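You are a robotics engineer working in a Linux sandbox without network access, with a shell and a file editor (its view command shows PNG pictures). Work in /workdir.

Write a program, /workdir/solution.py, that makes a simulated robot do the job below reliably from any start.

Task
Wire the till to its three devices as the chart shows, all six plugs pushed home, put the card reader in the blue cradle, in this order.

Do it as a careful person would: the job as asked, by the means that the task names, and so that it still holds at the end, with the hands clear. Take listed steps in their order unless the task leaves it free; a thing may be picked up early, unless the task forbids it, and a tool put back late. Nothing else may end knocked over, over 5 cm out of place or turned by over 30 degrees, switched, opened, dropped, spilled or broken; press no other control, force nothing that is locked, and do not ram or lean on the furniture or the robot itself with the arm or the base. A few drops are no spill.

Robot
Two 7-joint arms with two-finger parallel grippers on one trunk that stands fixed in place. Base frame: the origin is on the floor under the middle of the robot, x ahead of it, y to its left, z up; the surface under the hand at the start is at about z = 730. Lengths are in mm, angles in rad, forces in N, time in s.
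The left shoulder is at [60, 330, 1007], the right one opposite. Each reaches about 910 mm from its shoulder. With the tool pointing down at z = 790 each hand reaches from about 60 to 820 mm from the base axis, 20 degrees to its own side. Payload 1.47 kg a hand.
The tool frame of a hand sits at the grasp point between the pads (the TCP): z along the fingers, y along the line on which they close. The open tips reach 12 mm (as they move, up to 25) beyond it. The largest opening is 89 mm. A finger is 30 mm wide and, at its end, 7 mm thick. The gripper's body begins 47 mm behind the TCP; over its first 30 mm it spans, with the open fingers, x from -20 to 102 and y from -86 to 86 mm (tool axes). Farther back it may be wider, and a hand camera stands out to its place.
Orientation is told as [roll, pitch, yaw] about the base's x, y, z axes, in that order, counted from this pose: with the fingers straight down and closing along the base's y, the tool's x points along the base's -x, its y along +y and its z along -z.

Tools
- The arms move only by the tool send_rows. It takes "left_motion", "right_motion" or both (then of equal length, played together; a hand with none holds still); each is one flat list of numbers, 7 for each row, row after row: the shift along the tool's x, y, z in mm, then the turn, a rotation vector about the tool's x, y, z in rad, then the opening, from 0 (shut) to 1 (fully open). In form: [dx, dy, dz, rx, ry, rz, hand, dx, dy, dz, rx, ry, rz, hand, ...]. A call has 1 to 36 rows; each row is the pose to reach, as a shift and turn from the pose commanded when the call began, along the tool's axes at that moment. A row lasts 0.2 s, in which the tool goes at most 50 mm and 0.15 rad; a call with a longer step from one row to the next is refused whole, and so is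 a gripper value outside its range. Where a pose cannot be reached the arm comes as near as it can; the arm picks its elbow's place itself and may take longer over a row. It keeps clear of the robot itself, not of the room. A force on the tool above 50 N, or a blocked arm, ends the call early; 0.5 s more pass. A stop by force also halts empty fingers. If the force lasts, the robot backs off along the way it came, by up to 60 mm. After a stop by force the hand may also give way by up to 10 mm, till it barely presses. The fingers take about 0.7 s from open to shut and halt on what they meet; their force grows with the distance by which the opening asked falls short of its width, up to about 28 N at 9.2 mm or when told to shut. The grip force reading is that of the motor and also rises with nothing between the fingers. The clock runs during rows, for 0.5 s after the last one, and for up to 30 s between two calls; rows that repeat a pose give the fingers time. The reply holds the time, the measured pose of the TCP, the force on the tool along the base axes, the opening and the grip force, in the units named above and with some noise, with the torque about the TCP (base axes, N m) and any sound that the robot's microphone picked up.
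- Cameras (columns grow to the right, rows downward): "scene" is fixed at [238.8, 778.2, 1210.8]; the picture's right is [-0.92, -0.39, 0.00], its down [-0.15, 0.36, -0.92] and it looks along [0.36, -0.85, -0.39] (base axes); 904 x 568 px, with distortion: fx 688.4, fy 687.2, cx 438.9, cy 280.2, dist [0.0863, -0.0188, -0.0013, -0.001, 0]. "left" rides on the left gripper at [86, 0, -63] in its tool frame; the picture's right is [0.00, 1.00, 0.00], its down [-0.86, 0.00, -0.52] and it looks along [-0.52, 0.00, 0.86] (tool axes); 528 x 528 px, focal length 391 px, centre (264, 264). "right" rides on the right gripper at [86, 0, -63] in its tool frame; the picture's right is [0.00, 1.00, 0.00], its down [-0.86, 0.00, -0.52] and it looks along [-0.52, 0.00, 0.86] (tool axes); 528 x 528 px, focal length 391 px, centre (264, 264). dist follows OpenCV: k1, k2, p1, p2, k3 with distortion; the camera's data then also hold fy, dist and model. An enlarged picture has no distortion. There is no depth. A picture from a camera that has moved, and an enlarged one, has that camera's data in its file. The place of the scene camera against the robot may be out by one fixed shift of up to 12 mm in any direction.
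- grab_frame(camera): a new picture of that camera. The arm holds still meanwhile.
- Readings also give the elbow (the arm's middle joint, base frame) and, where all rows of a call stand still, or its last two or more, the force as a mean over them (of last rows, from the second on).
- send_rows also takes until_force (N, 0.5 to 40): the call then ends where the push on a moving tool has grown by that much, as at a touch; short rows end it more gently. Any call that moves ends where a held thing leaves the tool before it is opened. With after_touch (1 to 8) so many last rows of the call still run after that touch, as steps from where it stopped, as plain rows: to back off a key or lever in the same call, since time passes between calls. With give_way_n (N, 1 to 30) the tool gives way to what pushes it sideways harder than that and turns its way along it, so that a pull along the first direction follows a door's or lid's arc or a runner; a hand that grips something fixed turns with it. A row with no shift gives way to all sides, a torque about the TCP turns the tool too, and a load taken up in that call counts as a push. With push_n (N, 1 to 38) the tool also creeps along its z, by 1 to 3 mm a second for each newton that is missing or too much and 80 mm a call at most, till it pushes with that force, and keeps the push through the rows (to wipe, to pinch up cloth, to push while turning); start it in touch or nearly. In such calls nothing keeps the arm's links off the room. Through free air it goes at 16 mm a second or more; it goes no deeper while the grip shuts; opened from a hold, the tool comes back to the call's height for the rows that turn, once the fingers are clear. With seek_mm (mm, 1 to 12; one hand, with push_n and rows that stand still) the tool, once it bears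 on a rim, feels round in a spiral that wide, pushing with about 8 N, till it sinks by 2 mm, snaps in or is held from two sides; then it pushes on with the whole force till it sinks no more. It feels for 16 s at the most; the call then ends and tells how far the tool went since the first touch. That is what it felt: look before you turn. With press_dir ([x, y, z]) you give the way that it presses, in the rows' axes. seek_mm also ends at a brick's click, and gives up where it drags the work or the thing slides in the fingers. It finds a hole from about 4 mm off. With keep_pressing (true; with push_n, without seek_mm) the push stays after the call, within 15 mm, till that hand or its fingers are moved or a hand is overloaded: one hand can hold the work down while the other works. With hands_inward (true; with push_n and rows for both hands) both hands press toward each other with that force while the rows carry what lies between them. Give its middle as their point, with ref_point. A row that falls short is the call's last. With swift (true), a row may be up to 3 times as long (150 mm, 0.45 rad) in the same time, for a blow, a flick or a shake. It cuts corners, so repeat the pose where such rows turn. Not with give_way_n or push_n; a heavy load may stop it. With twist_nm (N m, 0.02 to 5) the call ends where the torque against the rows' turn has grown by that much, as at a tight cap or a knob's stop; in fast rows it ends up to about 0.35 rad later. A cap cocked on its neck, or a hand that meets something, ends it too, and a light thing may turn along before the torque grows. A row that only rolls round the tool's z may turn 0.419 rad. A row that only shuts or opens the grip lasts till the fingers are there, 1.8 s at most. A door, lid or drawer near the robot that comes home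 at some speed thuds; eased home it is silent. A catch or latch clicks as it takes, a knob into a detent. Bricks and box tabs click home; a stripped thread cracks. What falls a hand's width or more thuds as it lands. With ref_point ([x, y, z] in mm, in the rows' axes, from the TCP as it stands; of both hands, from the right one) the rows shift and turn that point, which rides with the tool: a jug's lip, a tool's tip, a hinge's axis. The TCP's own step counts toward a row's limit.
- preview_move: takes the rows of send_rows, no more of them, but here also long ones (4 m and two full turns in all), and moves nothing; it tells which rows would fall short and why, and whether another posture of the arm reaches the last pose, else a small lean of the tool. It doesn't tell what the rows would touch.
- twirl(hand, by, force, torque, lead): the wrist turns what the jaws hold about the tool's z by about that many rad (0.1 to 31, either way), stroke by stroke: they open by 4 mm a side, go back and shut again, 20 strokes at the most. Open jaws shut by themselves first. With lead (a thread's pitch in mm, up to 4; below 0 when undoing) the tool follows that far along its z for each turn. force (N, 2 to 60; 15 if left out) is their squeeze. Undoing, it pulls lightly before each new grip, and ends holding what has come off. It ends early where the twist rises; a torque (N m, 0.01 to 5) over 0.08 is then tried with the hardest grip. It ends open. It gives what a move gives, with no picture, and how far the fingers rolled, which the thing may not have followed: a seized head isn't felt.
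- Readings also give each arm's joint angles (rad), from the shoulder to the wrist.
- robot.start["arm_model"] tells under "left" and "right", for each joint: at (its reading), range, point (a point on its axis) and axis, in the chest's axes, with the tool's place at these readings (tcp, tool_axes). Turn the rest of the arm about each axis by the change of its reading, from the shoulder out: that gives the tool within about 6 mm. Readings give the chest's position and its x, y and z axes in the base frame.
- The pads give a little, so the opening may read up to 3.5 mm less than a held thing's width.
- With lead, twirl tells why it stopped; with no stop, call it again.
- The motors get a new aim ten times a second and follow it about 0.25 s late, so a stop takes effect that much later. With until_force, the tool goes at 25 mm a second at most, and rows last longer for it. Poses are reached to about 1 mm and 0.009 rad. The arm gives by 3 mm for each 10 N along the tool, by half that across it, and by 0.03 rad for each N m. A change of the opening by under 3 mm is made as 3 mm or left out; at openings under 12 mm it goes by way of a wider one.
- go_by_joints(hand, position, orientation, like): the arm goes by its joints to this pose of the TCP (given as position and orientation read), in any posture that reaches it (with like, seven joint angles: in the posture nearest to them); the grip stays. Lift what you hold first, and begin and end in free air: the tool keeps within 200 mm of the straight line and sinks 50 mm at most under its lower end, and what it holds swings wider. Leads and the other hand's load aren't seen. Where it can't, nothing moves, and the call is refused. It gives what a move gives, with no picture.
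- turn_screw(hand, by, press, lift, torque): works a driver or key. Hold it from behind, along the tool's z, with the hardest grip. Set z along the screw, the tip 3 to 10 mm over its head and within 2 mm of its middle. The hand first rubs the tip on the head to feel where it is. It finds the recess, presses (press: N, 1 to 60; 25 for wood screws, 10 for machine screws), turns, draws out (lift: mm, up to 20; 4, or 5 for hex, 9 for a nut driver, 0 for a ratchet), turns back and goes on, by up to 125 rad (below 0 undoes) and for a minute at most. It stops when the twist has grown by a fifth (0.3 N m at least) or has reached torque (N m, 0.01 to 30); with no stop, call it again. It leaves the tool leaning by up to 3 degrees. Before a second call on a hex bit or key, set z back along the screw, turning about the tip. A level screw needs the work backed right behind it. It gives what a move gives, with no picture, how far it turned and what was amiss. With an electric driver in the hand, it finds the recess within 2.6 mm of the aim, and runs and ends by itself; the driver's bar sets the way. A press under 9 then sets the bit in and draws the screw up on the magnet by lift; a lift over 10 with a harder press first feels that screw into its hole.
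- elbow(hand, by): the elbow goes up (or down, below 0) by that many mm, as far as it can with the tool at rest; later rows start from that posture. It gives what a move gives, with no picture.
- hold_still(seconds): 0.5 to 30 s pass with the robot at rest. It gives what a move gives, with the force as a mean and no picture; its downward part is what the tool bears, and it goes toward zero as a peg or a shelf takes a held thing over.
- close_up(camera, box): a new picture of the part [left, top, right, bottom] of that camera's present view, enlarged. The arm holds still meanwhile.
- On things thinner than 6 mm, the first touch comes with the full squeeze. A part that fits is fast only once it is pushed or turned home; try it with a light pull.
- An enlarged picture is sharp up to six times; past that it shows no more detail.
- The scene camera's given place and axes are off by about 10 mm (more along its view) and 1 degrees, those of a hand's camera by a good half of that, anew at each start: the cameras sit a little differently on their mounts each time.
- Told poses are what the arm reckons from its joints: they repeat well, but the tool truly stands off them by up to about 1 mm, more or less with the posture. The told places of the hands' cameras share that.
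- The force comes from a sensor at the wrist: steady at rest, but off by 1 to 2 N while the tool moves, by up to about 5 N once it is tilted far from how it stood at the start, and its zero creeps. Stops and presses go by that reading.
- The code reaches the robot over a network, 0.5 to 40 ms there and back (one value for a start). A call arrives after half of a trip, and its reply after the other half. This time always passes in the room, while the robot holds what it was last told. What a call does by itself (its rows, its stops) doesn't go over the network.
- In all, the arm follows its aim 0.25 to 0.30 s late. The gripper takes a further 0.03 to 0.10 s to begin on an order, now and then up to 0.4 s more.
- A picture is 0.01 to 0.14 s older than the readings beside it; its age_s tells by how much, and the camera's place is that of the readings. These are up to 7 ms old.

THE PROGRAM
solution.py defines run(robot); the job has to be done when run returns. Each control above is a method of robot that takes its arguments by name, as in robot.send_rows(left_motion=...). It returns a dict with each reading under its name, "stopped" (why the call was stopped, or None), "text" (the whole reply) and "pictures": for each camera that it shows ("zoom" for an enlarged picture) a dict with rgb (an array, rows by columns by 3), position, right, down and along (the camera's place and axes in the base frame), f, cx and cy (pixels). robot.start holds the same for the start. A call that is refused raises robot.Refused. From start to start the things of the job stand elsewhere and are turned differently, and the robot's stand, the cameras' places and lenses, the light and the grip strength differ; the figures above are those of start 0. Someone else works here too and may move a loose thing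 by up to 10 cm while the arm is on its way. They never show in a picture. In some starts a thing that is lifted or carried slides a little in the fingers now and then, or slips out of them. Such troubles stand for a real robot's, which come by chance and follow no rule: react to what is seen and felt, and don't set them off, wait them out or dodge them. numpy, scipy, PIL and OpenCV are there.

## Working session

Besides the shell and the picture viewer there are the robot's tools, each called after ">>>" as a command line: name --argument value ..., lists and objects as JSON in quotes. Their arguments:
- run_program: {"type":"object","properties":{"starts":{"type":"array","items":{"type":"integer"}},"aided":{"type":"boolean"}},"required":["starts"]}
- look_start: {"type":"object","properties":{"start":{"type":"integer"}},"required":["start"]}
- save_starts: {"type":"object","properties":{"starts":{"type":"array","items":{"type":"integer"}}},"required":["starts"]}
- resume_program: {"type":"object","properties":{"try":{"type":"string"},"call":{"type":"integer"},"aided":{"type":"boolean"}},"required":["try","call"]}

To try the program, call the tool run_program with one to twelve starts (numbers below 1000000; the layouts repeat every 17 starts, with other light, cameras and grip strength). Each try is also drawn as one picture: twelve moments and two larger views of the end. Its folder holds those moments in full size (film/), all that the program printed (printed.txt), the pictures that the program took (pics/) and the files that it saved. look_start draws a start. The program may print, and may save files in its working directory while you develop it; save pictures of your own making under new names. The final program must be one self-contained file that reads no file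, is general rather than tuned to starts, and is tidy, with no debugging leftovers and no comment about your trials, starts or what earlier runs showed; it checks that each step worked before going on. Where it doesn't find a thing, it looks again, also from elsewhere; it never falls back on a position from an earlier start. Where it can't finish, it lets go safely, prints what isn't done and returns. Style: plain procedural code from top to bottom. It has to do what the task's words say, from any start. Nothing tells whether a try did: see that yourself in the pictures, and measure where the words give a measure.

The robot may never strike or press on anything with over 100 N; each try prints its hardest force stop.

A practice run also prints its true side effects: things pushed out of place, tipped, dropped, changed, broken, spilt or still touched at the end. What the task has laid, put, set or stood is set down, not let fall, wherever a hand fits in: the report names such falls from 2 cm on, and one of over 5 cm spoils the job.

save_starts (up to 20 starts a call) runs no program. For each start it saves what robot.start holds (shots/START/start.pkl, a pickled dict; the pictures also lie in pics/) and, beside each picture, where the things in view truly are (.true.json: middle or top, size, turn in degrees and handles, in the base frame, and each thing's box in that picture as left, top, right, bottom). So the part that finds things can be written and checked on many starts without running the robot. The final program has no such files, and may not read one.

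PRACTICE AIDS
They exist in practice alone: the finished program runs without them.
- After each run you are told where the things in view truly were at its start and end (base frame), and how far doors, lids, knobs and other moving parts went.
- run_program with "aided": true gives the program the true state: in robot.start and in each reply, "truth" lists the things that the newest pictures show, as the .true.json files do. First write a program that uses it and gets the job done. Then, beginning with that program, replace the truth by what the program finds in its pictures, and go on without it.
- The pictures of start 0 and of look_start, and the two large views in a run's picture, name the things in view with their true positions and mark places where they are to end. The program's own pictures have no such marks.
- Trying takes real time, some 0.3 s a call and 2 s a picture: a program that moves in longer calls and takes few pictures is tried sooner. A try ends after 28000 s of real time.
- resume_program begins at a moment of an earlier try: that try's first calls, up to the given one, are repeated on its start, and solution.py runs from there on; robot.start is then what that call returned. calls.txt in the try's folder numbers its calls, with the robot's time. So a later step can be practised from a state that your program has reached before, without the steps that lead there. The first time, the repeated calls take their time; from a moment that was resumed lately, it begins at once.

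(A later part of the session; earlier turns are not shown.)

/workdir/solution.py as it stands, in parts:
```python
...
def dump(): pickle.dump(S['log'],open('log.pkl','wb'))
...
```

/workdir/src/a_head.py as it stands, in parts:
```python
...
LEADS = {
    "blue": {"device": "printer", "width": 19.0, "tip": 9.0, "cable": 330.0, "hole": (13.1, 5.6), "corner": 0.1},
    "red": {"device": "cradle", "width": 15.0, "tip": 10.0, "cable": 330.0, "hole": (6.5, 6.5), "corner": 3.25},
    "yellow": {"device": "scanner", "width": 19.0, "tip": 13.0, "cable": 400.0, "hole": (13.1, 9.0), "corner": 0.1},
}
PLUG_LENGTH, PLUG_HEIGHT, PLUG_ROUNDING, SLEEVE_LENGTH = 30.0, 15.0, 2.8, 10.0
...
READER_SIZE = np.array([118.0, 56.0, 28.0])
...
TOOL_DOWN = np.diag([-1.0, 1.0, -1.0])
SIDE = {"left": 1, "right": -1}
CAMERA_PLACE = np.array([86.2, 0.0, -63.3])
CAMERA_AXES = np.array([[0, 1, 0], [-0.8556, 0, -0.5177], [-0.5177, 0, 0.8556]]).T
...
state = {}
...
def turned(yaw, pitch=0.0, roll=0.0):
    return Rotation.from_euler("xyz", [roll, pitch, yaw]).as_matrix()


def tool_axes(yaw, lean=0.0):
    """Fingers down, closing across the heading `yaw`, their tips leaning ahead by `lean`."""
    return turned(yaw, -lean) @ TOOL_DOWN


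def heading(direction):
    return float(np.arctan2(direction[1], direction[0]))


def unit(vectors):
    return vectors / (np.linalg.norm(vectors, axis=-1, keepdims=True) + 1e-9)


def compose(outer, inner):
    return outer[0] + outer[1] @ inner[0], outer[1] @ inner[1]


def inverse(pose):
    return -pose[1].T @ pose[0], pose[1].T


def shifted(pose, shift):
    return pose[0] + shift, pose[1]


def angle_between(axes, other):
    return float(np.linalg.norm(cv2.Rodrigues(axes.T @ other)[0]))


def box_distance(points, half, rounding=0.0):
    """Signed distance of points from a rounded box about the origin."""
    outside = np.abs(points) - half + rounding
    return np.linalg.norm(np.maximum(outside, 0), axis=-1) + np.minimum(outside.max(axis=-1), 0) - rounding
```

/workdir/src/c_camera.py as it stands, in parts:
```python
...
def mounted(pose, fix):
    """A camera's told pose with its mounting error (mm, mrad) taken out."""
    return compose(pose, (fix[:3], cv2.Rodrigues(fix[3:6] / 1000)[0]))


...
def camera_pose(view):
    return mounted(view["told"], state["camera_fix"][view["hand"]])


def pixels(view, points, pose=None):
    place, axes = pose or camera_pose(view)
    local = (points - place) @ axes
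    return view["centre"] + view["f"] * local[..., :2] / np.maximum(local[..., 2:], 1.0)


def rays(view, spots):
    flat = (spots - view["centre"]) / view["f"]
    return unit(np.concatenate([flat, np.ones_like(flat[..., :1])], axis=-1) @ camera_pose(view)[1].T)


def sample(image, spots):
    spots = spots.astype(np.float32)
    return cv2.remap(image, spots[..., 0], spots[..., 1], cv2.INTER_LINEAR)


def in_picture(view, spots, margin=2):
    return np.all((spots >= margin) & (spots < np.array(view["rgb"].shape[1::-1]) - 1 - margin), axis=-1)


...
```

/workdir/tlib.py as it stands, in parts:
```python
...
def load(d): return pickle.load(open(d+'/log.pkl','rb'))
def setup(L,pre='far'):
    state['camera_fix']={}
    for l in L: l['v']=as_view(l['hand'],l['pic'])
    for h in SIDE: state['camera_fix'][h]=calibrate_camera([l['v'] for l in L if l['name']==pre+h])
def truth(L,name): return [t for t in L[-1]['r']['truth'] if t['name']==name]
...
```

View /workdir/v/a.png

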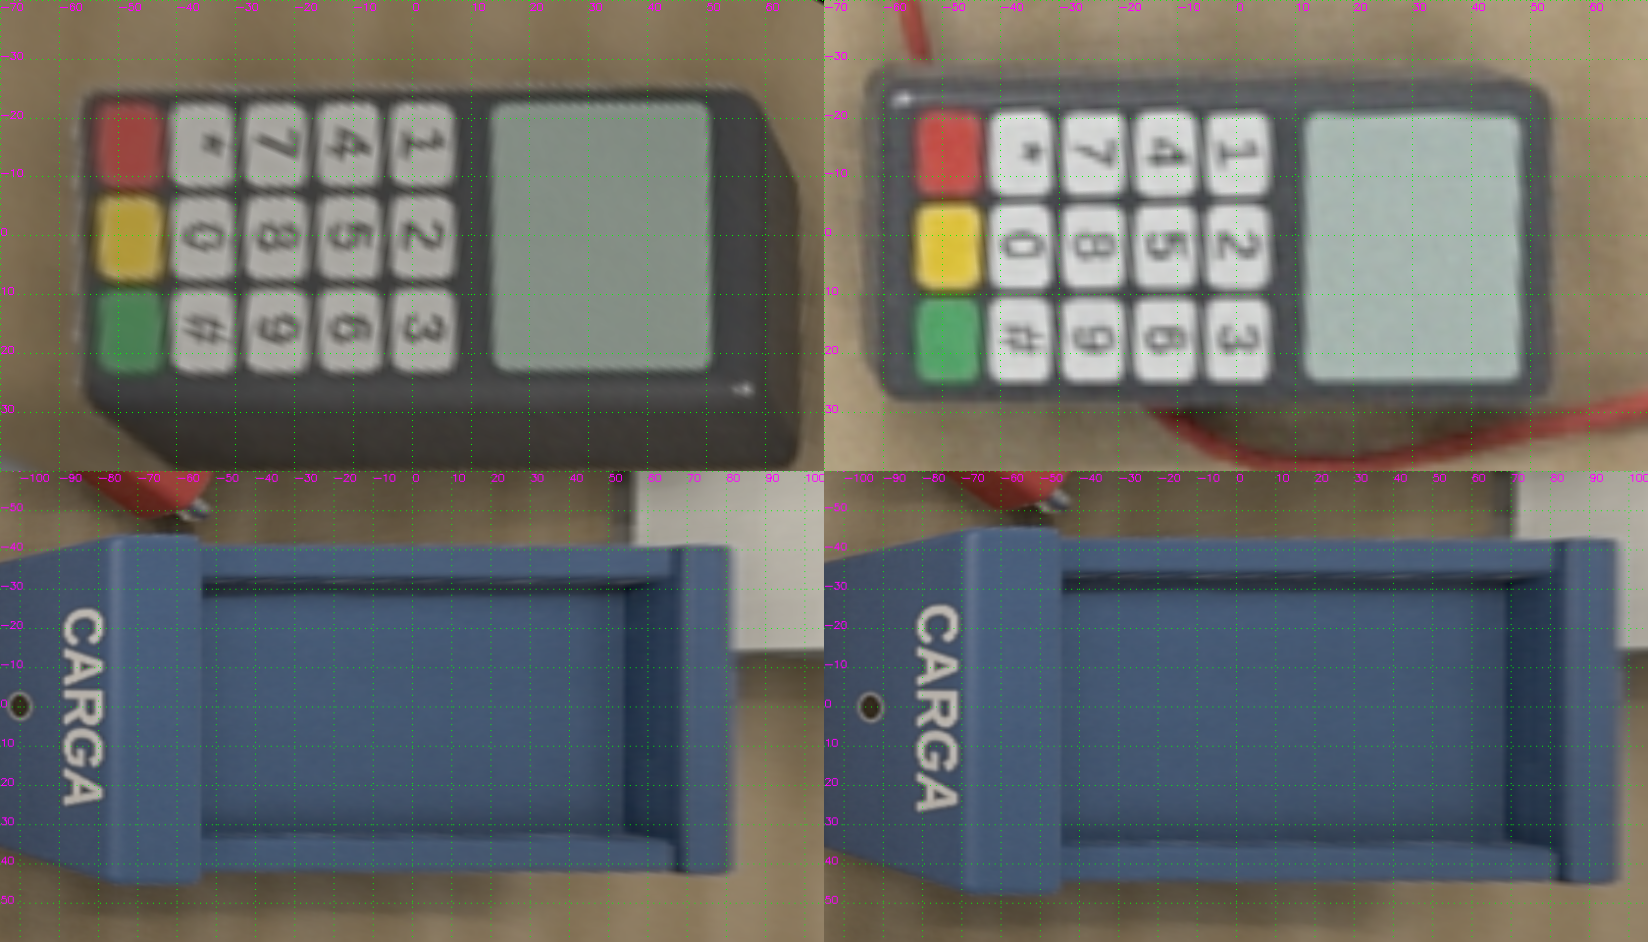

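```bash
cd /workdir && python - <<'E'
s=open('src/a_head.py').read()
s=s.replace('''def angle_between''','''def nudged(pose, step):
    """The pose after a shift and a turn along its own axes."""
    return compose(pose, (step[:3], cv2.Rodrigues(step[3:6])[0]))


def angle_between''')
open('src/a_head.py','w').write(s)
s=open('src/c_camera.py').read()
s=s.replace("return compose(pose, (fix[:3], cv2.Rodrigues(fix[3:6] / 1000)[0]))","return nudged(pose, np.r_[fix[:3], fix[3:6] / 1000])")
open('src/c_camera.py','w').write(s)
E
cat > src/e_things.py <<'E'
# ---------------------------------------------------------------- plugs, cables and the reader

def table_grid(low, high, step, height):
    """Points on a level plane; rows run along x, columns along y."""
    xs, ys = np.arange(low[0], high[0], step), np.arange(low[1], high[1], step)
    return np.stack(np.broadcast_arrays(xs[:, None], ys[None, :], state["table"] + height), axis=-1)


def balanced(view):
    """Red, green and blue of a picture as shares of the table's own colour."""
    if "balanced" not in view:
        view["balanced"] = cv2.GaussianBlur(view["rgb"], (0, 0), 0.6) / state["wood"][view["hand"]]
    return np.moveaxis(view["balanced"], 2, 0)


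def tint(view, colour):
    """How much of a lead's colour each pixel holds, and which pixels have that colour."""
    red, green, blue = balanced(view)
    if colour == "yellow":
        return green - blue, (green - blue > 0.3 * green + 0.04) & (green > 0.72 * red)
    if colour == "red":
        return red - green, (red - green > 0.3 * red + 0.03) & (blue < 0.85 * red)
    return blue - 1.25 * red, blue - 2.3 * red > 0.08


def plug_distance(colour, local):
    """Signed distance from a plug's body with its sleeve and the start of its cable."""
    body = box_distance(local, np.array([PLUG_LENGTH, LEADS[colour]["width"], PLUG_HEIGHT]) / 2, PLUG_ROUNDING)
    behind, off_axis = -local[..., 0] - PLUG_LENGTH / 2, np.hypot(local[..., 1], local[..., 2])
    sleeve = np.maximum(off_axis - 4.1 + 0.12 * behind, np.maximum(-behind, behind - SLEEVE_LENGTH))
    cable = np.maximum(off_axis - 2.0, np.maximum(-behind, behind - 2 * SLEEVE_LENGTH))
    return np.minimum(body, np.minimum(sleeve, cable))


def passing(colour, pose, origin, directions):
    """How far each ray passes from the plug's surface, and where along the plug."""
    origin, directions = (origin - pose[0]) @ pose[1], directions @ pose[1]
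    nearest = (np.array([-5.0, 0, 0]) - origin) @ directions.T
    points = origin + (nearest[:, None] + np.arange(-24.0, 25.0))[..., None] * directions[:, None]
    distances = plug_distance(colour, points)
    return distances.min(axis=1), points[np.arange(len(points)), distances.argmin(axis=1), 0]


def colour_edges(view, colour, middle):
    """Outline, to a part of a pixel, of what has a lead's colour near this point."""
    strength, mask = tint(view, colour)
    per_mm = view["f"] / np.linalg.norm(middle - camera_pose(view)[0])
    outlines = cv2.findContours(mask.astype(np.uint8), cv2.RETR_LIST, cv2.CHAIN_APPROX_NONE)[0]
    spots = np.concatenate([outline[:, 0] for outline in outlines if len(outline) > 15] + [np.zeros((0, 2), int)])
    spots = spots[(np.linalg.norm(spots - pixels(view, middle), axis=1) < 40 * per_mm) & in_picture(view, spots, 5)]
    spots = spots[::len(spots) // 400 + 1]
    if len(spots) < 20:
        return None
    smooth = cv2.GaussianBlur(mask.astype(np.float32), (0, 0), 1.5)
    inward = unit(np.stack(np.gradient(smooth)[::-1], axis=-1)[spots[:, 1], spots[:, 0]])
    steps = np.linspace(-1, 1, 17) * np.clip(0.7 * per_mm, 2.0, 4.0)
    rise = np.gradient(sample(strength.astype(np.float32), spots[:, None] + steps[:, None] * inward[:, None]), axis=1)
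    weights = np.maximum(rise - 0.4 * rise.max(axis=1, keepdims=True), 0) + 1e-9
    return spots + (weights @ steps / weights.sum(axis=1))[:, None] * inward


def fit_plug(view, colour, guess, spread):
    """A plug's pose from its outline, and the share of the outline that was seen.

    `spread` tells how far the guess may be out along and about each of the plug's axes.
    """
    spots = colour_edges(view, colour, guess[0])
    if spots is None:
        return guess, 0.0
    origin, directions = camera_pose(view)[0], rays(view, spots)
    pixel = np.linalg.norm(guess[0] - origin) / view["f"]
    fine = 0.1 + 0.35 * pixel
    step = np.zeros(6)
    for gate in (6.0, 3.0, 0.5 + 2 * fine):
        gap, along = passing(colour, nudged(guess, step * spread), origin, directions)
        used = (np.abs(gap) < gate) & (along > -PLUG_LENGTH / 2 - SLEEVE_LENGTH - 1)
        if used.sum() < 15:
            return guess, 0.0
        weight = np.sqrt(30 / used.sum()) / fine

        def misfit(trial):
            gaps = passing(colour, nudged(guess, trial * spread), origin, directions[used])[0]
            return np.r_[weight * gaps / (1 + (3 * gaps / gate) ** 2) ** 0.25, trial]

        step = least_squares(misfit, step, diff_step=None, x_scale=1.0, xtol=1e-3, ftol=1e-3, max_nfev=20).x
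    pose = nudged(guess, step * spread)
    gap, along = passing(colour, pose, origin, directions)
    on_body = spots[(np.abs(gap) < 2.5 * fine) & (along > -PLUG_LENGTH / 2)] - pixels(view, pose[0])
    sectors = np.floor(np.arctan2(on_body[:, 1], on_body[:, 0]) / np.pi * 10)
    return pose, len(np.unique(sectors)) / 20


def aim_plug(view, colour, middle):
    """The way a plug lying near this point points: its sleeve and cable are behind it, nothing is ahead."""
    half = LEADS[colour]["width"] / 2
    inside = [(x, y, 1) for x in (-12, 0, 12) for y in (2.5 - half, half - 2.5)] + [(x, 0, 2) for x in (-19, -23, -27, -31)]
    outside = [(x, y, -1) for x in (-10, 0, 10) for y in (-half - 6, half + 6)] + [(25, y, -1) for y in (-5, 0, 5)]
    probes = np.array(inside + outside + [(-26, -9, -1), (-26, 9, -1)], float)
    mask = cv2.GaussianBlur(tint(view, colour)[1].astype(np.float32), (0, 0), 0.7)
    poses = [(middle + [dx, dy, 0], axes) for axes in map(turned, np.radians(np.arange(-180, 180, 10)))
             for dx in (-4, -2, 0, 2, 4) for dy in (-4, -2, 0, 2, 4)]
    points = np.array([place + (probes * [1, 1, 0]) @ axes.T for place, axes in poses])
    scores = sample(mask, pixels(view, points)) @ probes[:, 2]
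    return poses[scores.argmax()], scores.max() / probes[:, 2].clip(0).sum()


def hidden(view, points, boxes, margin):
    """Which points lie in or behind one of the boxes, as the camera sees them."""
    covered = np.zeros(view["rgb"].shape[:2], np.uint8)
    for pose, half in boxes:
        corners = pose[0] + (np.array(list(itertools.product((-1, 1), repeat=3))) * (half + margin)) @ pose[1].T
        cv2.fillConvexPoly(covered, cv2.convexHull(np.clip(pixels(view, corners), -9999, 9999).astype(np.int32)), 1)
    return sample(covered, pixels(view, points)) > 0


def find_plugs(view, colour, low, high, covers):
    """All plugs of a colour that lie on this part of the table, the plainest first."""
    grid = table_grid(low, high, 1.0, PLUG_HEIGHT / 2)
    mask = (sample(tint(view, colour)[1].astype(np.float32), pixels(view, grid)) > 0.5) & ~hidden(view, grid, covers, 1.0)
    depth = cv2.distanceTransform(mask.astype(np.uint8), cv2.DIST_L2, 5)
    cores, count = ndimage.label(depth > 5.0)
    found = []
    for label in range(1, count + 1):
        core = cores == label
        if 15 < core.sum() < 1200:
            guess, shape = aim_plug(view, colour, grid[core].mean(axis=0))
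            if shape > 0.4:
                pose, seen = fit_plug(view, colour, guess, np.array([4, 4, 1.0, 0.03, 0.05, 0.25]))
                if seen > 0.45:
                    found.append({"colour": colour, "pose": pose, "score": shape + seen})
    return sorted(found, key=lambda plug: -plug["score"])


def reader_layers(along, across, blur):
    """Shares of screen, white keys, coloured keys and casing on the reader's top."""
    def patch(x, y, half):
        return special.ndtr(-box_distance(np.stack([along - x, across - y], axis=-1), np.array(half), 2.0) / blur)

    columns = (-15.8, 0.0, 15.8)
    screen = patch(31.8, 0.0, (18.6, 22.8))
    white = sum(patch(x, y, (5.5, 7.1)) for x in (1.5, -10.9, -23.3, -35.7) for y in columns)
    coloured = [patch(-48.1, y, (5.5, 7.1)) for y in columns]
    return np.stack([screen, white, *coloured, 1 - screen - white - sum(coloured)], axis=-1)


def fit_reader(view, guess, spread):
    """The reader's pose from the pattern on its top, and how well that pattern matches."""
    along, across = (axis.ravel() for axis in np.meshgrid(np.arange(-56, 56.1, 1.0), np.arange(-25, 25.1, 1.0)))
    local = np.c_[along, across, np.full(len(along), READER_SIZE[2] / 2)]
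    shown = in_picture(view, pixels(view, guess[0] + local @ guess[1].T), 12)
    if shown.mean() < 0.4:
        return guess, 0.0
    pixel = np.linalg.norm(guess[0] - camera_pose(view)[0]) / view["f"]
    step = np.zeros(6)
    for blur in (3.0, 1.5, 0.7):
        grey = cv2.GaussianBlur(view["rgb"].mean(axis=2), (0, 0), blur / pixel)
        layers = reader_layers(along[shown], across[shown], np.hypot(blur, pixel))
        basis = np.linalg.svd(layers, full_matrices=False)[0]

        def misfit(trial):
            place, axes = nudged(guess, trial * spread)
            values = ndimage.map_coordinates(grey, pixels(view, place + local[shown] @ axes.T).T[::-1], order=1, mode="nearest")
            return np.r_[(values - basis @ (basis.T @ values)) / (np.linalg.norm(values - values.mean()) + 100), 0.02 * trial]

        step = least_squares(misfit, step, xtol=1e-3, ftol=1e-4, max_nfev=20).x
    return nudged(guess, step * spread), 1 - np.linalg.norm(misfit(step)[:-6])


def find_reader(view, low, high):
    """The reader lying face up on this part of the table, or None."""
    step = 2.0
    grid = table_grid(low, high, step, READER_SIZE[2])
    top = sample(cv2.GaussianBlur(view["rgb"].mean(axis=2), (0, 0), 1.0), pixels(view, grid))
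    offsets = np.stack(np.meshgrid(*2 * [np.arange(-32, 33) * step], indexing="ij"), axis=-1)
    best_score, guess = 0.0, None
    for yaw in np.radians(np.arange(-180, 180, 6)):
        local = offsets @ turned(yaw)[:2, :2]
        on_top = np.all(np.abs(local) < READER_SIZE[:2] / 2 - 1, axis=-1).astype(np.float32)
        look = reader_layers(local[..., 0], local[..., 1], 1.5) @ [0.8, 0.9, 0.4, 0.7, 0.4, 0.0]
        kernel = (look - look[on_top > 0].mean()) * on_top
        total, squares = cv2.filter2D(top, -1, on_top), cv2.filter2D(top * top, -1, on_top)
        spread = np.sqrt(np.maximum(squares - total ** 2 / on_top.sum(), 0) + 100 * on_top.sum())
        scores = cv2.filter2D(top, -1, kernel / np.linalg.norm(kernel)) / spread
        if scores.max() > best_score:
            best_score = scores.max()
            guess = grid[np.unravel_index(scores.argmax(), scores.shape)] - READER_SIZE[2] / 2 * Z, turned(yaw)
    if best_score < 0.6:
        return None
    pose, match = fit_reader(view, guess, np.array([4, 4, 3, 0.04, 0.03, 0.1]))
    print('reader', pose[0].round(1), round(heading(pose[1][:, 0]), 2), round(best_score, 2), round(match, 2))  #D
    return pose if match > 0.5 else None


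E
cat > t_plug.py <<'E'
exec(open('tlib.py').read())
state['table']=730.; state['wood']={}
for d in sorted(glob.glob('runs/005_*')):
    L=load(d); setup(L); c=np.array(truth(L,'blue cradle')[0]['top']); xf=c[0]-88
    boxes=[((np.array([xf+81,c[1],750]),np.eye(3)),np.array([81,42,20])),((np.array([xf+100,c[1]+215,754]),np.eye(3)),np.array([100,112,24]))]
    for h in SIDE:
        l=[l for l in L if l['name']=='top'+h][0]; v=l['v']; state['wood'][h]=np.median(v['rgb'][50:230].reshape(-1,3),0)
    for l in L:
        if l['name'][:3] not in sys.argv[1:]: continue
        v=l['v']; low,high=(xf-270,c[1]-340),(xf+130,c[1]+780); t=time.time(); o=[]
        rd=find_reader(v,low,high) if l['name']=='topright' else None
        if rd: T=truth(L,'card reader')[0]; print('   ',(rd[0]-T['centre']).round(1),round(np.degrees(heading(rd[1][:,0]))-T['yaw']-90,1),round(time.time()-t,1))
        for col in LEADS:
            T=[a for a in l['r']['truth'] if a['name']==col+' plug']; got=set()
            for p in find_plugs(v,col,low,high,boxes+([(rd,READER_SIZE/2)] if rd else [])):
                cen=p['pose'][0]+p['pose'][1][:,0]*(LEADS[col]['tip']-10)/2
                if not T: o.append(f'FALSE {col} {cen.round()} {p["score"]:.2f}'); continue
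                k=np.argmin([np.linalg.norm(cen-a['centre']) for a in T]); e=cen-T[k]['centre']; ey=(np.degrees(heading(p['pose'][1][:,0]))-T[k]['yaw']+90)%360-180; got.add(k)
                o.append(('FALSE ' if np.linalg.norm(e)>8 else '')+'%s %.1f %.1f %.1f %.0f (%.2f)'%(col[0],*e,ey,p['score']))
            for k,a in enumerate(T):
                uv=pixels(v,np.array(a['centre']))
                if k not in got and in_picture(v,uv,20) and (uv[1]<320 or abs(uv[0]-264)<90): o.append(f'MISS {col} {uv.round()}')
        print(d[-2:],l['name'],' | '.join(o),round(time.time()-t,1))
E
python t_plug.py top
```

```text
reader [ 583.3 -506.6  744.1] -2.59 0.83 0.56
    [-1.7 -0.6  0.1] -361.4 1.4
18 topright r -0.5 -0.5 0.1 -0 (1.93) | r -0.9 -0.7 0.2 0 (1.92) | y -0.7 -0.5 0.1 0 (1.92) 1.7
18 topleft b -0.1 1.2 -0.1 1 (1.92) | b -1.0 1.7 -0.0 -2 (1.54) | y 0.3 2.2 0.1 -0 (1.95) | y -0.1 2.2 0.0 1 (1.95) 0.4
reader [ 653.4 -431.7  744.3] -3.14 0.86 0.64
    [-0.6  0.3  0.3] -360.0 1.2
20 topright r 0.6 0.4 -0.0 1 (1.91) | r 0.7 0.2 0.3 1 (1.88) | y 0.4 -0.7 0.2 -0 (1.95) 1.5
20 topleft b -0.3 1.3 0.0 -1 (1.92) | b -0.1 2.3 -0.1 2 (1.81) | y -0.2 0.7 0.1 -1 (1.95) | y -0.7 0.7 0.3 -1 (1.78) 0.4
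reader [ 562.8 -407.3  744. ] -1.8 0.86 0.54
    [-0.2  1.7 -3. ] -358.3 1.3
21 topright r -1.4 2.1 0.1 -0 (1.92) | r -1.5 2.1 0.1 -1 (1.92) | y -1.2 2.7 0.1 -1 (1.92) 1.6
21 topleft b 0.0 0.8 -0.2 0 (1.92) | b -0.5 0.8 -0.2 -0 (1.86) | y -0.5 1.2 0.0 -2 (1.95) | y -0.5 0.9 0.2 -0 (1.90) 0.4
reader [ 592.8 -214.5  744. ] 2.9 0.85 0.56
    [-1.2 -1.5 -0. ] 0.2 1.3
23 topright r -0.5 -1.7 0.2 -0 (1.98) | r -0.1 -1.9 -0.1 2 (1.93) | y -0.4 -1.5 0.1 2 (1.94) 1.6
23 topleft b 0.4 0.2 -0.0 -0 (1.89) | b -0.1 0.8 -0.1 -2 (1.85) | y -0.3 -0.4 0.1 -1 (1.95) 0.3
reader [ 597.  -381.   743.9] -2.2 0.88 0.67
    [-2.   0.  -0.1] -360.1 1.2
27 topright r -1.8 -0.1 0.0 1 (1.99) | r -2.1 -0.6 0.4 -1 (1.93) | y -2.3 -0.8 0.2 -0 (1.89) 1.5
27 topleft b -0.2 0.4 0.0 -0 (1.90) | b -0.4 0.1 -0.0 -1 (1.69) | y 0.1 0.0 0.1 -1 (1.95) | y -2.5 -0.2 0.8 -179 (1.06) 0.4
reader [ 570.3 -390.6  743.8] -0.11 0.89 0.63
    [-0.7 -2.6 -3.2] -0.1 1.3
28 topright r -2.0 -3.1 0.1 -2 (1.95) | r -2.0 -2.6 0.1 -0 (1.95) | y -1.5 -3.4 0.1 -1 (1.93) 1.7
28 topleft b -1.2 0.8 0.0 1 (1.91) | b -1.3 0.2 0.2 2 (1.57) | y -0.6 0.6 0.0 -1 (1.94) 0.3
reader [ 608.5 -277.6  744. ] 2.43 0.82 0.49
30 topright r -1.8 -2.0 0.0 -1 (1.95) | r -1.1 -2.5 0.0 1 (1.89) | y -2.8 -3.8 -0.0 -1 (1.94) 1.6
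30 topleft b -1.1 0.8 -0.1 -1 (1.93) | b -0.8 1.6 -0.2 1 (1.67) | y -0.3 0.6 0.1 -1 (1.94) 0.3
reader [ 575.2 -293.1  744.1] -0.34 0.86 0.66
    [-0.8 -0.1  0.1] 1.3 1.2
32 topright r -1.1 -0.4 0.1 -0 (1.95) | r -1.4 -0.0 0.0 1 (1.94) 1.4
32 topleft b 0.0 0.9 -0.2 0 (1.92) | b 0.3 0.0 -0.1 -1 (1.90) | y 0.1 0.3 0.0 -1 (1.95) | y -0.2 1.3 -1.1 1 (1.95) 0.4
```

```bash
cd /workdir && python - <<'E'
import pickle,json,glob,numpy as np
s=pickle.load(open('shots/3/start.pkl','rb'))
for h in ('left','right'):
    m=s['arm_model'][h]; print(h,np.round(m['range'],2).tolist(),np.round(m['axis'][0],2),np.round(m['point'][0]))
print([k for k in s.keys()])
for st in (0,3,6,13,16):
    T={}
    for f in glob.glob(f'shots/{st}/pics/*.true.json'):
        J=json.load(open(f)); J=J if isinstance(J,list) else J['things']
        for t in J: T[t['name'],str(t.get('centre'))]=t
    c=[t['top'] for t in T.values() if 'cradle' in t['name']][0]
    print(st,[(t['name'][:12],(np.array(t.get('centre',t.get('top')))-[c[0]-88,c[1],730]).astype(int).tolist(),[int(a) for a in t['size']],t['yaw']) for t in T.values() if 'size' in t and not any(k in t['name'] for k in ('plug','cradle','reader'))])
E
cat runs/004_start0/calls.txt | tail -8 | cut -c1-200; grep -n "went since" -r runs/004_start0/printed.txt | cut -c1-900
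```

```text
left [[-3.05, 3.05], [-2.02, 2.06], [-3.05, 3.05], [-0.05, 3.16], [-3.05, 3.05], [-1.66, 3.11], [-3.05, 3.05]] [ 0.  0. -1.] [ 60. 330.   0.]
right [[-3.05, 3.05], [-2.02, 2.06], [-3.05, 3.05], [-0.05, 3.16], [-3.05, 3.05], [-1.66, 3.11], [-3.05, 3.05]] [0. 0. 1.] [  60. -330.    0.]
['stopped', 'text', 'time_s', 'left_position', 'left_orientation', 'left_ft_force', 'left_ft_torque', 'left_gripper_width', 'left_grip_force', 'left_joint angles', 'left_elbow', 'right_position', 'right_orientation', 'right_ft_force', 'right_ft_torque', 'right_gripper_width', 'right_grip_force', 'right_joint angles', 'right_elbow', 'chest position', 'chest axes', 'pictures', 'arm_model']
0 []
3 [('party balloo', [-108, -375, 57], [52, 20, 107], -88.0), ('party whistl', [-42, -375, 57], [52, 20, 107], -88.0)]
6 [('party balloo', [-108, -375, 57], [52, 20, 107], -88.0), ('party whistl', [-42, -375, 57], [52, 20, 107], -88.0), ('birthday can', [-42, -455, 57], [52, 20, 107], -87.0)]
13 [('party balloo', [-108, -375, 57], [52, 20, 107], -88.0)]
16 []
69 97.8 s grab_frame
70 97.8 s close_up
71 97.9 s close_up
72 100.2 s send_rows
73 102.3 s send_rows
74 104.5 s send_rows
75 105.7 s send_rows
76 105.7 s grab_frame
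94:     ['the right tool went since the first touch: [9.5, 0.3, 0.5]', 'heard: snap', 'stopped in row 5 (right hand): it sank and bears again, or is held from two sides; the commanded pose is now the measured one']
```

```bash
cd /workdir && cat > src/b_arms.py <<'E'
# ---------------------------------------------------------------- arms

def act(control, **arguments):
    state["reply"] = getattr(state["robot"], control)(**arguments)
    trace(control, arguments)  #D
    return state["reply"]


def tool_pose(hand):
    roll, pitch, yaw = state["reply"][hand + "_orientation"]
    return np.array(state["reply"][hand + "_position"], float), turned(yaw, pitch, roll) @ TOOL_DOWN


def grip_width(hand):
    return state["reply"][hand + "_gripper_width"]


def joint_angles(hand):
    return np.array(state["reply"][hand + "_joint angles"], float)


def arm_chain(hand, joints):
    """The tool's pose, and each joint's place and axis, at these joint angles."""
    start = state["robot"].start
    model = start["arm_model"][hand]
    place, axes = np.array(start["chest position"], float), np.array(start["chest axes"], float).T
    points, directions = [], []
    for point, axis, angle in zip(np.array(model["point"]), np.array(model["axis"]), joints - model["at"]):
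        points.append(place + axes @ point)
        directions.append(axes @ axis)
        axes = axes @ cv2.Rodrigues(axis * angle)[0]
        place = points[-1] - axes @ point
    return (place + axes @ model["tcp"], axes @ np.array(model["tool_axes"]).T), np.array(points), np.array(directions)


def solve_arm(hand, pose, wrist):
    """Joint angles for a tool pose with the last joint near `wrist`, and how strained that posture is."""
    model = state["robot"].start["arm_model"][hand]
    low, high = np.array(model["range"]).T
    azimuth = heading(pose[0] - model["point"][0])
    roll = np.pi + SIDE[hand] * (heading(np.cross(pose[1][:, 1], Z)) - azimuth)
    roll += 2 * np.pi * np.round((wrist - roll) / (2 * np.pi))
    joints = np.clip([-SIDE[hand] * azimuth, 0.4, 0.0, 1.8, 0.0, 1.3, roll], low, high)
    for _ in range(40):
        reached, points, directions = arm_chain(hand, joints)
        error = np.r_[pose[0] - reached[0], 300 * cv2.Rodrigues(pose[1] @ reached[1].T)[0].ravel()]
        slope = np.r_[np.cross(directions, reached[0] - points).T, 300 * directions.T]
        cramp = joints - np.clip(joints, low + 0.4, high - 0.4)
        strain = np.r_[0.5 * joints[2], 3 * cramp]
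        easing = np.r_[0.5 * np.eye(7)[[2]], 3 * np.diag(cramp != 0), 0.5 * np.eye(7)]
        step = np.linalg.lstsq(np.r_[slope / 10, easing], np.r_[error / 10, -strain, np.zeros(7)], rcond=None)[0]
        joints = np.clip(joints + step / max(1.0, np.abs(step).max() / 0.4), low, high)
        if np.abs(step).max() < 0.004:
            break
    return joints, np.linalg.norm(strain) if np.linalg.norm(error) < 2 else np.inf


def path_strain(hand, poses, wrist):
    """The posture at the first pose and the worst strain along the poses."""
    first, worst = None, 0.0
    for pose in poses:
        joints, strain = solve_arm(hand, pose, wrist)
        first, worst, wrist = joints if first is None else first, max(worst, strain), joints[6]
        if worst > MOST_STRAIN:
            return first, np.inf
    return first, worst


def row_to(hand, pose):
    shift, axes = compose(inverse(tool_pose(hand)), pose)
    return np.r_[shift, cv2.Rodrigues(axes)[0].ravel()]


def can_follow(hand, poses):
    """Whether the arm's own controller gets through these tool poses from where it is."""
    rows = [float(value) for pose in poses for value in (*row_to(hand, pose), state["opening"][hand] / FULL_OPENING)]
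    try:
        reply = state["robot"].preview_move(**{hand + "_motion": rows})
    except state["robot"].Refused as refusal:
        print('preview refused', refusal)  #D
        return False
    state['preview'] = reply  #D
    return "short" not in reply["text"]


def move(hand, pose, opening=None, step=45.0, rest=0, **options):
    """A straight move of the tool, with the fingers going to `opening`; tells whether it got there."""
    if opening is not None:
        state["opening"][hand] = opening
    whole = row_to(hand, pose)
    count = int(np.clip(np.ceil(max(np.linalg.norm(whole[:3]) / step, np.linalg.norm(whole[3:]) / 0.12)), 1, 36 - rest))
    shares = [(row + 1) / count for row in range(count)] + [1.0] * rest
    rows = [float(value) for share in shares for value in (*(whole * share), state["opening"][hand] / FULL_OPENING)]
    reply = act("send_rows", **{hand + "_motion": rows}, **options)
    place, axes = tool_pose(hand)
    return not reply["stopped"] and np.linalg.norm(place - pose[0]) < 4 and angle_between(axes, pose[1]) < 0.04


def set_fingers(hand, opening):
    state["opening"][hand] = opening
    act("send_rows", **{hand + "_motion": [0.0] * 6 + [opening / FULL_OPENING]})
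    return grip_width(hand)


def overhead(pose):
    """The pose raised, and drawn back, to where the hand is over everything on the counter."""
    rise = max(state["table"] + TRAVEL_HEIGHT - pose[0][2], 0.0)
    return shifted(pose, np.array([-0.5 * rise, 0.0, rise]))


def swing(hand, pose, wrist=None):
    """Bring an empty hand to a pose from above, by its joints."""
    if tool_pose(hand)[0][2] < state["table"] + TRAVEL_HEIGHT - 10:
        move(hand, overhead(tool_pose(hand)))
    above, now = overhead(pose), joint_angles(hand)[6]
    postures = [solve_arm(hand, above, side) for side in ((-2.5, 2.5) if wrist is None else (wrist,))]
    joints = min(postures, key=lambda posture: posture[1] + 0.1 * abs(posture[0][6] - now))[0]
    orientation = Rotation.from_matrix(above[1] @ TOOL_DOWN).as_euler("xyz")
    for detour in (False, True):
        try:
            if detour:
                move(hand, (resting_place(hand), tool_pose(hand)[1]))
            act("go_by_joints", hand=hand, position=above[0].tolist(), orientation=orientation.tolist(), like=joints.tolist())
            break
        except state["robot"].Refused as refusal:
            print('refused', hand, above[0].round(), refusal)  #D
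            if detour:
                return False
    return move(hand, pose)


def resting_place(hand):
    return np.array([320.0, SIDE[hand] * 520.0, 1060.0])


def rest(hand):
    """Take a hand out of the way, without unwinding its wrist."""
    if np.linalg.norm(tool_pose(hand)[0] - resting_place(hand)) > 20:
        wrist = np.sign(joint_angles(hand)[6])
        swing(hand, (resting_place(hand), tool_axes(SIDE[hand] * (0.63 - 0.4 * wrist))), 2.5 * wrist)


def travel(hand, pose, wrist=None):
    rest("left" if hand == "right" else "right")
    return swing(hand, pose, wrist)


E
python - <<'E'
s=open('/workdir/src/a_head.py').read()
s=s.replace('''CAMERA_PLACE =''','''FULL_OPENING = 89.0
TRAVEL_HEIGHT = 225.0
MOST_STRAIN = 0.9
CAMERA_PLACE =''')
open('/workdir/src/a_head.py','w').write(s)
E
cat > src/y_debug.py <<'E'
import time, pickle  #D
def trace(control, arguments):  #D
    r = state["reply"]; hand = arguments.get('hand') or ('left' if 'left_motion' in arguments else 'right' if 'right_motion' in arguments else state.get('last_hand', 'left')); state['last_hand'] = hand; state['calls'] = state.get('calls', 0) + 1  #D
    extra = [l for l in r['text'].split('\n') if 'heard' in l or 'went since' in l or 'short' in l]  #D
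    opts = {k: v for k, v in arguments.items() if k in ('until_force', 'push_n', 'seek_mm')}  #D
    if control != 'hold_still': print(f"   {r['time_s']:.0f} {hand[0]} {control[:4]} {r[hand + '_position']} {r[hand + '_orientation']} F{r[hand + '_ft_force']} w{r[hand + '_gripper_width']} j3,7 {r[hand + '_joint angles'][2]},{r[hand + '_joint angles'][6]} {opts or ''} {(r['stopped'] or '')[:110]} {extra or ''}")  #D
E
cat > x5.py <<'E'
def run(robot):
    state.update(robot=robot, reply=robot.start, opening={'left':89.,'right':89.}, table=730.)
    rng=np.random.default_rng(int(abs(robot.start['left_position'][0])*10)); log=[]
    for hand in SIDE:
        s=SIDE[hand]; n=0
        while n<7:
            A=(np.array([rng.uniform(480,680),s*rng.uniform(-100,520),850]),tool_axes(rng.uniform(-1.2,1.2),.175)); w=rng.choice([-2.5,2.5])
            t=time.time(); q,st=solve_arm(hand,A,w); dt=time.time()-t
            if st>1.2: continue
            n+=1; ok=travel(hand,A,w); print('A',A[0].round(),q.round(2),round(st,2),ok,joint_angles(hand),round(dt,3))
            for k in range(8):
                B=(np.array([rng.choice([630,680]),s*rng.uniform(-150,560),780]),tool_axes(0,.175)); q2,st2=solve_arm(hand,B,joint_angles(hand)[6])
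                t=time.time(); can_follow(hand,[shifted(A,-90*Z),shifted(A,-50*Z),shifted(B,-60*X),B]); r=state['preview']
                log.append((hand,A,B,st,st2,q2,{k:v for k,v in r.items() if k!='pictures'},time.time()-t))
    pickle.dump(log,open('log.pkl','wb')); print('.\n'*900)
E
cat src/a_head.py src/b_arms.py src/y_debug.py x5.py > solution.py
```

```text
(no output)
```

>>> run_program --starts '[0,2]'

```text
start 0: the program ran to its end; ended at 111 s after 157 calls; force stops 0; side effects: none; picture: runs/006_start0/film.png
truly, at the start (base frame, mm): blue lead middle [467.0, 225.0, 733.0]; blue plug middle [561.0, 318.0, 737.0], turned -88.0 degrees; blue plug middle [566.0, 138.0, 737.0], turned -88.0 degrees; yellow lead middle [422.0, 53.0, 734.0]; yellow plug middle [501.0, 181.0, 738.0], turned -79.0 degrees; yellow plug middle [544.0, -35.0, 737.0], turned -79.0 degrees; red lead middle [442.0, -166.0, 733.0]; red plug middle [568.0, -125.0, 737.0], turned -115.0 degrees; red plug middle [491.0, -288.0, 737.0], turned -115.0 degrees; card reader middle [613.0, -397.0, 744.0], turned -63.0 degrees; blue cradle top [743.0, -165.0, 760.0], turned -90.0 degrees
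truly, at the end (base frame, mm): blue lead middle [467.0, 225.0, 733.0]; blue plug middle [561.0, 318.0, 737.0], turned -88.0 degrees; blue plug middle [566.0, 138.0, 737.0], turned -88.0 degrees; yellow lead middle [422.0, 53.0, 734.0]; yellow plug middle [501.0, 181.0, 738.0], turned -79.0 degrees; yellow plug middle [544.0, -35.0, 737.0], turned -79.0 degrees; red lead middle [442.0, -166.0, 733.0]; red plug middle [568.0, -125.0, 737.0], turned -115.0 degrees; red plug middle [491.0, -288.0, 737.0], turned -115.0 degrees; card reader middle [613.0, -397.0, 744.0], turned -63.0 degrees; blue cradle top [743.0, -165.0, 760.0], turned -90.0 degrees; leaflet middle [849.0, -570.0, 863.0], turned -90.0 degrees
 1.836,-2.737   
   101 r send [607.9, -360.6, 850.1] [0.0, -0.173, 0.274] F[-0.2, 0.2, -0.2] w88.9 j3,7 1.562,-2.726   
A [ 608. -362.  850.] [-1.25  1.12  1.49  1.96 -1.24  1.17 -2.75] 0.8 True [-1.255  1.239  1.562  1.951 -1.333  1.285 -2.726] 0.001
   103 r send [554.5, -360.6, 955.3] [-0.004, -0.178, 0.274] F[-0.3, 0.0, 0.2] w88.9 j3,7 1.838,-2.731   
   110 r go_b [517.6, -340.6, 955.2] [-0.002, -0.176, 0.281] F[0.0, -0.2, -0.1] w88.9 j3,7 0.346,2.719   
   111 r send [570.6, -339.9, 850.3] [0.0, -0.176, 0.285] F[0.2, 0.0, 0.5] w88.9 j3,7 0.339,2.829   
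A [ 570. -341.  850.] [ 0.2   0.2  -0.23  2.21  0.19  0.57  2.68] 0.14 True [-0.37   0.208  0.339  2.215 -0.021  0.565  2.829] 0.001
.
.
.
.
.
.
.
.
.
.
.
.
.
.
.
.
.
.
.
.
.
.
.
.
.
.
.
.
.
.
.
.
.
.
.
.
.
.
.
.
.
.
.
.
.
.
.
.
.
.
.
.
.
.
.
.
.
.
.
.
.
.
.
.
.
.
.
.
.
.
.
.
.
.
.
.
.
.
.
.
.
.
.
.
.
.
.
.
.
.
.
.
.
.
.
.
.
.
.
.
.
.
.
.
.
.
.
.
.
.
.
.
.
.
.
.
.
.
.
.
.
.
.
.
.
.
.
.
.
.
.
.
.
.
.
.
.
.
.
.
.
.
.
.
.
.
.
.
.
.
.
.
.
.
.
.
.
.
.
.
.
.
.
.
.
.
.
.
.
.
.
.
.
.
.
.
.
.
.
.
.
.
.
.
.
.
.
.
.
.
.
.
.
.
.
.
.
.
.
.
.
.
.
.
.
.
.
.
.
.
.
.
.
.
.
.
.
.
.
.
.
.
.
.
.
.
.
.
.
.
.
.
.
.
.
.
.
.
.
.
.
.
.
.
.
.
.
.
.
.
.
.
.
.
.
.
.
.
.
.
.
.
.
.
.
.
.
.
.
.
.
.
.
.
.
.
.
.
.
.
.
.
.
.
.
.
.
.
.
.
.
.
.
.
.
.
.
.
.
.
.
.
.
.
.
.
.
.
.
.
.
.
.
.
.
.
.
.
.
.
.
.
.
.
.
.
.
.
.
.
.
.
.
.
.
.
.
.
.
.
.
.
.
.
.
.
.
.
.
.
.
.
.
.
.
.
.
.
.
.
.
.
.
.
.
.
.
.
.
.
.
.
.
.
.
.
.
.
.
.
.
.
.
.
.
.
.
.
.
.
.
.
.
.
.
.
.
.
.
.
.
.
.
.
.
.
.
.
.
.
.
.
.
.
.
.
.
.
.
.
.
.
.
.
.
.
.
.
.
.
.
.
.
.
.
.
.
.
.
.
.
.
.
.
.
.
.
.
.
.
.
.
.
.
.
.
.
.
.
.
.
.
.
.
.
.
.
.
.
.
.
.
.
.
.
.
.
.
.
.
.
.
.
.
.
.
.
.
.
.
.
.
.
.
.
.
.
.
.
.
.
.
.
.
.
.
.
.
.
.
.
.
.
.
.
.
.
.
.
.
.
.
.
.
.
.
.
.
.
.
.
.
.
.
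.
.
.
.
.
.
.
.
.
.
.
.
.
.
.
.
.
.
.
.
.
.
.
.
.
.
.
.
.
.
.
.
.
.
.
.
.
.
.
.
.
.
.
.
.
.
.
.
.
.
.
.
.
.
.
.
.
.
.
.
.
.
.
.
.
.
.
.
.
.
.
.
.
.
.
.
.
.
.
.
.
.
.
.
.
.
.
.
.
.
.
.
.
.
.
.
.
.
.
.
.
.
.
.
.
.
.
.
.
.
.
.
.
.
.
.
.
.
.
.
.
.
.
.
.
.
.
.
.
.
.
.
.
.
.
.
.
.
.
.
.
.
.
.
.
.
.
.
.
.
.
.
.
.
.
.
.
.
.
.
.
.
.
.
.
.
.
.
.
.
.
.
.
.
.
.
.
.
.
.
.
.
.
.
.
.
.
.
.
.
.
.
.
.
.
.
.
.
.
.
.
.
.
.
.
.
.
.
.
.
.
.
.
.
.
.
.
.
.
.
.
.
.
.
.
.
.
.
.
.
.
.
.
.
.
.
.
.
.
.
.
.
.
.
.
.
.
.
.
.
.
.
.
.
.
.
.
.
.
.
.
.
.
.
.
.
.
.
.
.
.
.
.
.
.
.
.
.
.
.
.
.
.
.
.
.
.
.
.
.
.
.
.
.
.
.
.
.
.
.
.
.
.
.
.
.
.
.
.
.
.
.
.
.
.
.
.
.
.
.
.
.
.
.
.
.
.
.
.
.
.
.
.
.
.
.
.
.
.
.
.
.
.
.
.
.
.
.
.
.
.
.
.
.
.
.
.
.
.
.
.
.
.
.
.
.

start 2: the program ran to its end; ended at 109 s after 157 calls; force stops 0; side effects: none; picture: runs/006_start2/film.png
truly, at the start (base frame, mm): blue lead middle [573.0, 341.0, 733.0]; blue plug middle [680.0, 419.0, 737.0], turned -97.0 degrees; blue plug middle [658.0, 240.0, 737.0], turned -97.0 degrees; yellow lead middle [449.0, -22.0, 733.0]; yellow plug middle [506.0, 116.0, 737.0], turned -70.0 degrees; yellow plug middle [583.0, -90.0, 737.0], turned -68.0 degrees; red lead middle [483.0, -87.0, 734.0]; red plug middle [569.0, 11.0, 737.0], turned -85.0 degrees; red plug middle [590.0, -167.0, 737.0], turned -85.0 degrees; card reader middle [579.0, -381.0, 744.0], turned -175.0 degrees; blue cradle top [743.0, -165.0, 760.0], turned -90.0 degrees; tomato price ticket middle [479.0, 675.0, 757.0], turned -90.0 degrees; breadcrumb price ticket middle [479.0, 750.0, 757.0], turned -90.0 degrees; ticket holder middle [480.0, 750.0, 738.0], turned -90.0 degrees; shelf divider middle [645.0, 726.0, 762.0], turned -90.0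 degrees
truly, at the end (base frame, mm): blue lead middle [573.0, 341.0, 733.0]; blue plug middle [680.0, 419.0, 737.0], turned -97.0 degrees; blue plug middle [658.0, 240.0, 737.0], turned -97.0 degrees; yellow lead middle [449.0, -22.0, 733.0]; yellow plug middle [506.0, 116.0, 737.0], turned -70.0 degrees; yellow plug middle [583.0, -90.0, 737.0], turned -68.0 degrees; red lead middle [483.0, -87.0, 734.0]; red plug middle [569.0, 11.0, 737.0], turned -85.0 degrees; red plug middle [590.0, -167.0, 737.0], turned -85.0 degrees; card reader middle [579.0, -381.0, 744.0], turned -175.0 degrees; blue cradle top [743.0, -165.0, 760.0], turned -90.0 degrees; tomato price ticket middle [479.0, 675.0, 757.0], turned -90.0 degrees; breadcrumb price ticket middle [479.0, 750.0, 757.0], turned -90.0 degrees; ticket holder middle [480.0, 750.0, 738.0], turned -90.0 degrees; wiring chart middle [954.0, 99.0, 863.0], turned -89.0 degrees
,7 0.035,-2.473   
   100 r send [536.6, -437.2, 850.4] [0.0, -0.175, -0.808] F[0.5, -0.3, 0.6] w88.8 j3,7 0.038,-2.379   
A [ 537. -437.  850.] [-0.19  0.14 -0.01  2.28 -0.18  0.59 -2.39] 0.0 True [-0.232  0.145  0.038  2.274 -0.19   0.588 -2.379] 0.002
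   102 r send [484.2, -437.2, 954.3] [0.004, -0.176, -0.806] F[0.0, -0.2, 0.2] w88.8 j3,7 0.03,-2.471   
   108 r go_b [496.2, -55.1, 954.9] [-0.002, -0.174, 0.651] F[0.4, -0.2, -0.6] w88.8 j3,7 -1.51,2.679   
   109 r send [548.9, -55.5, 849.7] [0.002, -0.173, 0.652] F[0.3, -0.3, -0.4] w88.8 j3,7 -1.04,2.471   
A [549. -55. 850.] [ 1.11  0.41 -0.65  2.    0.44  0.67  2.69] 0.34 True [ 1.438  0.609 -1.04   1.967  0.785  0.808  2.471] 0.001
.
.
.
.
.
.
.
.
.
.
.
.
.
.
.
.
.
.
.
.
.
.
.
.
.
.
.
.
.
.
.
.
.
.
.
.
.
.
.
.
.
.
.
.
.
.
.
.
.
.
.
.
.
.
.
.
.
.
.
.
.
.
.
.
.
.
.
.
.
.
.
.
.
.
.
.
.
.
.
.
.
.
.
.
.
.
.
.
.
.
.
.
.
.
.
.
.
.
.
.
.
.
.
.
.
.
.
.
.
.
.
.
.
.
.
.
.
.
.
.
.
.
.
.
.
.
.
.
.
.
.
.
.
.
.
.
.
.
.
.
.
.
.
.
.
.
.
.
.
.
.
.
.
.
.
.
.
.
.
.
.
.
.
.
.
.
.
.
.
.
.
.
.
.
.
.
.
.
.
.
.
.
.
.
.
.
.
.
.
.
.
.
.
.
.
.
.
.
.
.
.
.
.
.
.
.
.
.
.
.
.
.
.
.
.
.
.
.
.
.
.
.
.
.
.
.
.
.
.
.
.
.
.
.
.
.
.
.
.
.
.
.
.
.
.
.
.
.
.
.
.
.
.
.
.
.
.
.
.
.
.
.
.
.
.
.
.
.
.
.
.
.
.
.
.
.
.
.
.
.
.
.
.
.
.
.
.
.
.
.
.
.
.
.
.
.
.
.
.
.
.
.
.
.
.
.
.
.
.
.
.
.
.
.
.
.
.
.
.
.
.
.
.
.
.
.
.
.
.
.
.
.
.
.
.
.
.
.
.
.
.
.
.
.
.
.
.
.
.
.
.
.
.
.
.
.
.
.
.
.
.
.
.
.
.
.
.
.
.
.
.
.
.
.
.
.
.
.
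.
.
.
.
.
.
.
.
.
.
.
.
.
.
.
.
.
.
.
.
.
.
.
.
.
.
.
.
.
.
.
.
.
.
.
.
.
.
.
.
.
.
.
.
.
.
.
.
.
.
.
.
.
.
.
.
.
.
.
.
.
.
.
.
.
.
.
.
.
.
.
.
.
.
.
.
.
.
.
.
.
.
.
.
.
.
.
.
.
.
.
.
.
.
.
.
.
.
.
.
.
.
.
.
.
.
.
.
.
.
.
.
.
.
.
.
.
.
.
.
.
.
.
.
.
.
.
.
.
.
.
.
.
.
.
.
.
.
.
.
.
.
.
.
.
.
.
.
.
.
.
.
.
.
.
.
.
.
.
.
.
.
.
.
.
.
.
.
.
.
.
.
.
.
.
.
.
.
.
.
.
.
.
.
.
.
.
.
.
.
.
.
.
.
.
.
.
.
.
.
.
.
.
.
.
.
.
.
.
.
.
.
.
.
.
.
.
.
.
.
.
.
.
.
.
.
.
.
.
.
.
.
.
.
.
.
.
.
.
.
.
.
.
.
.
.
.
.
.
.
.
.
.
.
.
.
.
.
.
.
.
.
.
.
.
.
.
.
.
.
.
.
.
.
.
.
.
.
.
.
.
.
.
.
.
.
.
.
.
.
.
.
.
.
.
.
.
.
.
.
.
.
.
.
.
.
.
.
.
.
.
.
.
.
.
.
.
.
.
.
.
.
.
.
.
.
.
.
.
.
.
.
.
.
.
.
.
.
.
.
.
.
.
.
.
.
.
.
.
.
.
.
.
.
.
.
.
.
.
.
.
.
.
.
.
.
.
.
.
.
.
.
.
.
.
.
.
.
.
.
.
.
.
.
.
.
.
.
.
.
.
.
.
.
.
.
.
.
.
.
.
.
.
.
.
.
.
.
.
.
.
.
.
.
.
.
.
.
.
.
.
.
.
.
.
.
.
.
.
.
.
.
.
.
.
.
.
.
.
.
.
.
.
.
.
.
.
.
.
.
.
.
.
.
.
.
.
.
.
.
.
.
.
.
.
.
.
.
.
.
.
.
.
.
.
.
.
.
.
.
.
.
.
.
.
.
.
.
.
.
.
.
.
.
.
.
.
.
.
.
.
.
.
.
.
.
.
.
.
.
.
.
.
.
.
.
.
.
.
.
.
.
```

```bash
cd /workdir && python - <<'E'
import pickle,numpy as np
L=pickle.load(open('runs/006_start0/log.pkl','rb'))+pickle.load(open('runs/006_start2/log.pkl','rb'))
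print(L[0][6].keys(), np.mean([l[7] for l in L]))
import re,collections
c=collections.Counter(re.sub(r'[-\d.]+','#',l[6]['text'])[:260] for l in L)
for k,v in c.most_common(7): print(v,k)
ok=lambda l:'short' not in l[6]['text']
for lo,hi in ((0,.3),(.3,.5),(.5,.7),(.7,.9),(.9,1.1),(1.1,1.4),(1.4,9),(9,np.inf)):
    s=[ok(l) for l in L if lo<=l[4]<=hi]; print(lo,hi,len(s),sum(s))
E
grep -h "^A" runs/006_start*/printed.txt | awk '{print}' | cut -c1-150 | grep -c False; grep -h refused runs/006_start*/printed.txt
```

```text
dict_keys(['stopped', 'text', 'every row is in reach']) 0.3306020977241652
189 every row is in reach
13 right hand would fall short: row #, # (row #: joint # at its end (# is at the shoulder); short by # mm and # rad; another posture of the arm reaches the last pose)
12 left hand would fall short: row #, # (row #: joint # at its end (# is at the shoulder); short by # mm and # rad; another posture of the arm reaches the last pose)
5 left hand would fall short: row #, # (row #: joint # at its end (# is at the shoulder); short by # mm and # rad; no clear posture reaches the last pose from here; it does with the tool turned by [#, #, #] rad about the base axes)
2 right hand would fall short: row # (row #: joint # at its end (# is at the shoulder); short by # mm and # rad; another posture of the arm reaches the last pose)
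1 right hand would fall short: row # (row #: the arm is stretched; short by # mm and # rad; no clear posture reaches the last pose from here; it does with the tool turned by [#, #, #] rad about the base axes)
1 left hand would fall short: row # (row #: joint # at its end (# is at the shoulder); short by # mm and # rad; another posture of the arm reaches the last pose)
0 0.3 108 108
0.3 0.5 26 26
0.5 0.7 17 17
0.7 0.9 20 20
0.9 1.1 8 8
1.1 1.4 3 3
1.4 9 0 0
9 inf 42 7
0
```

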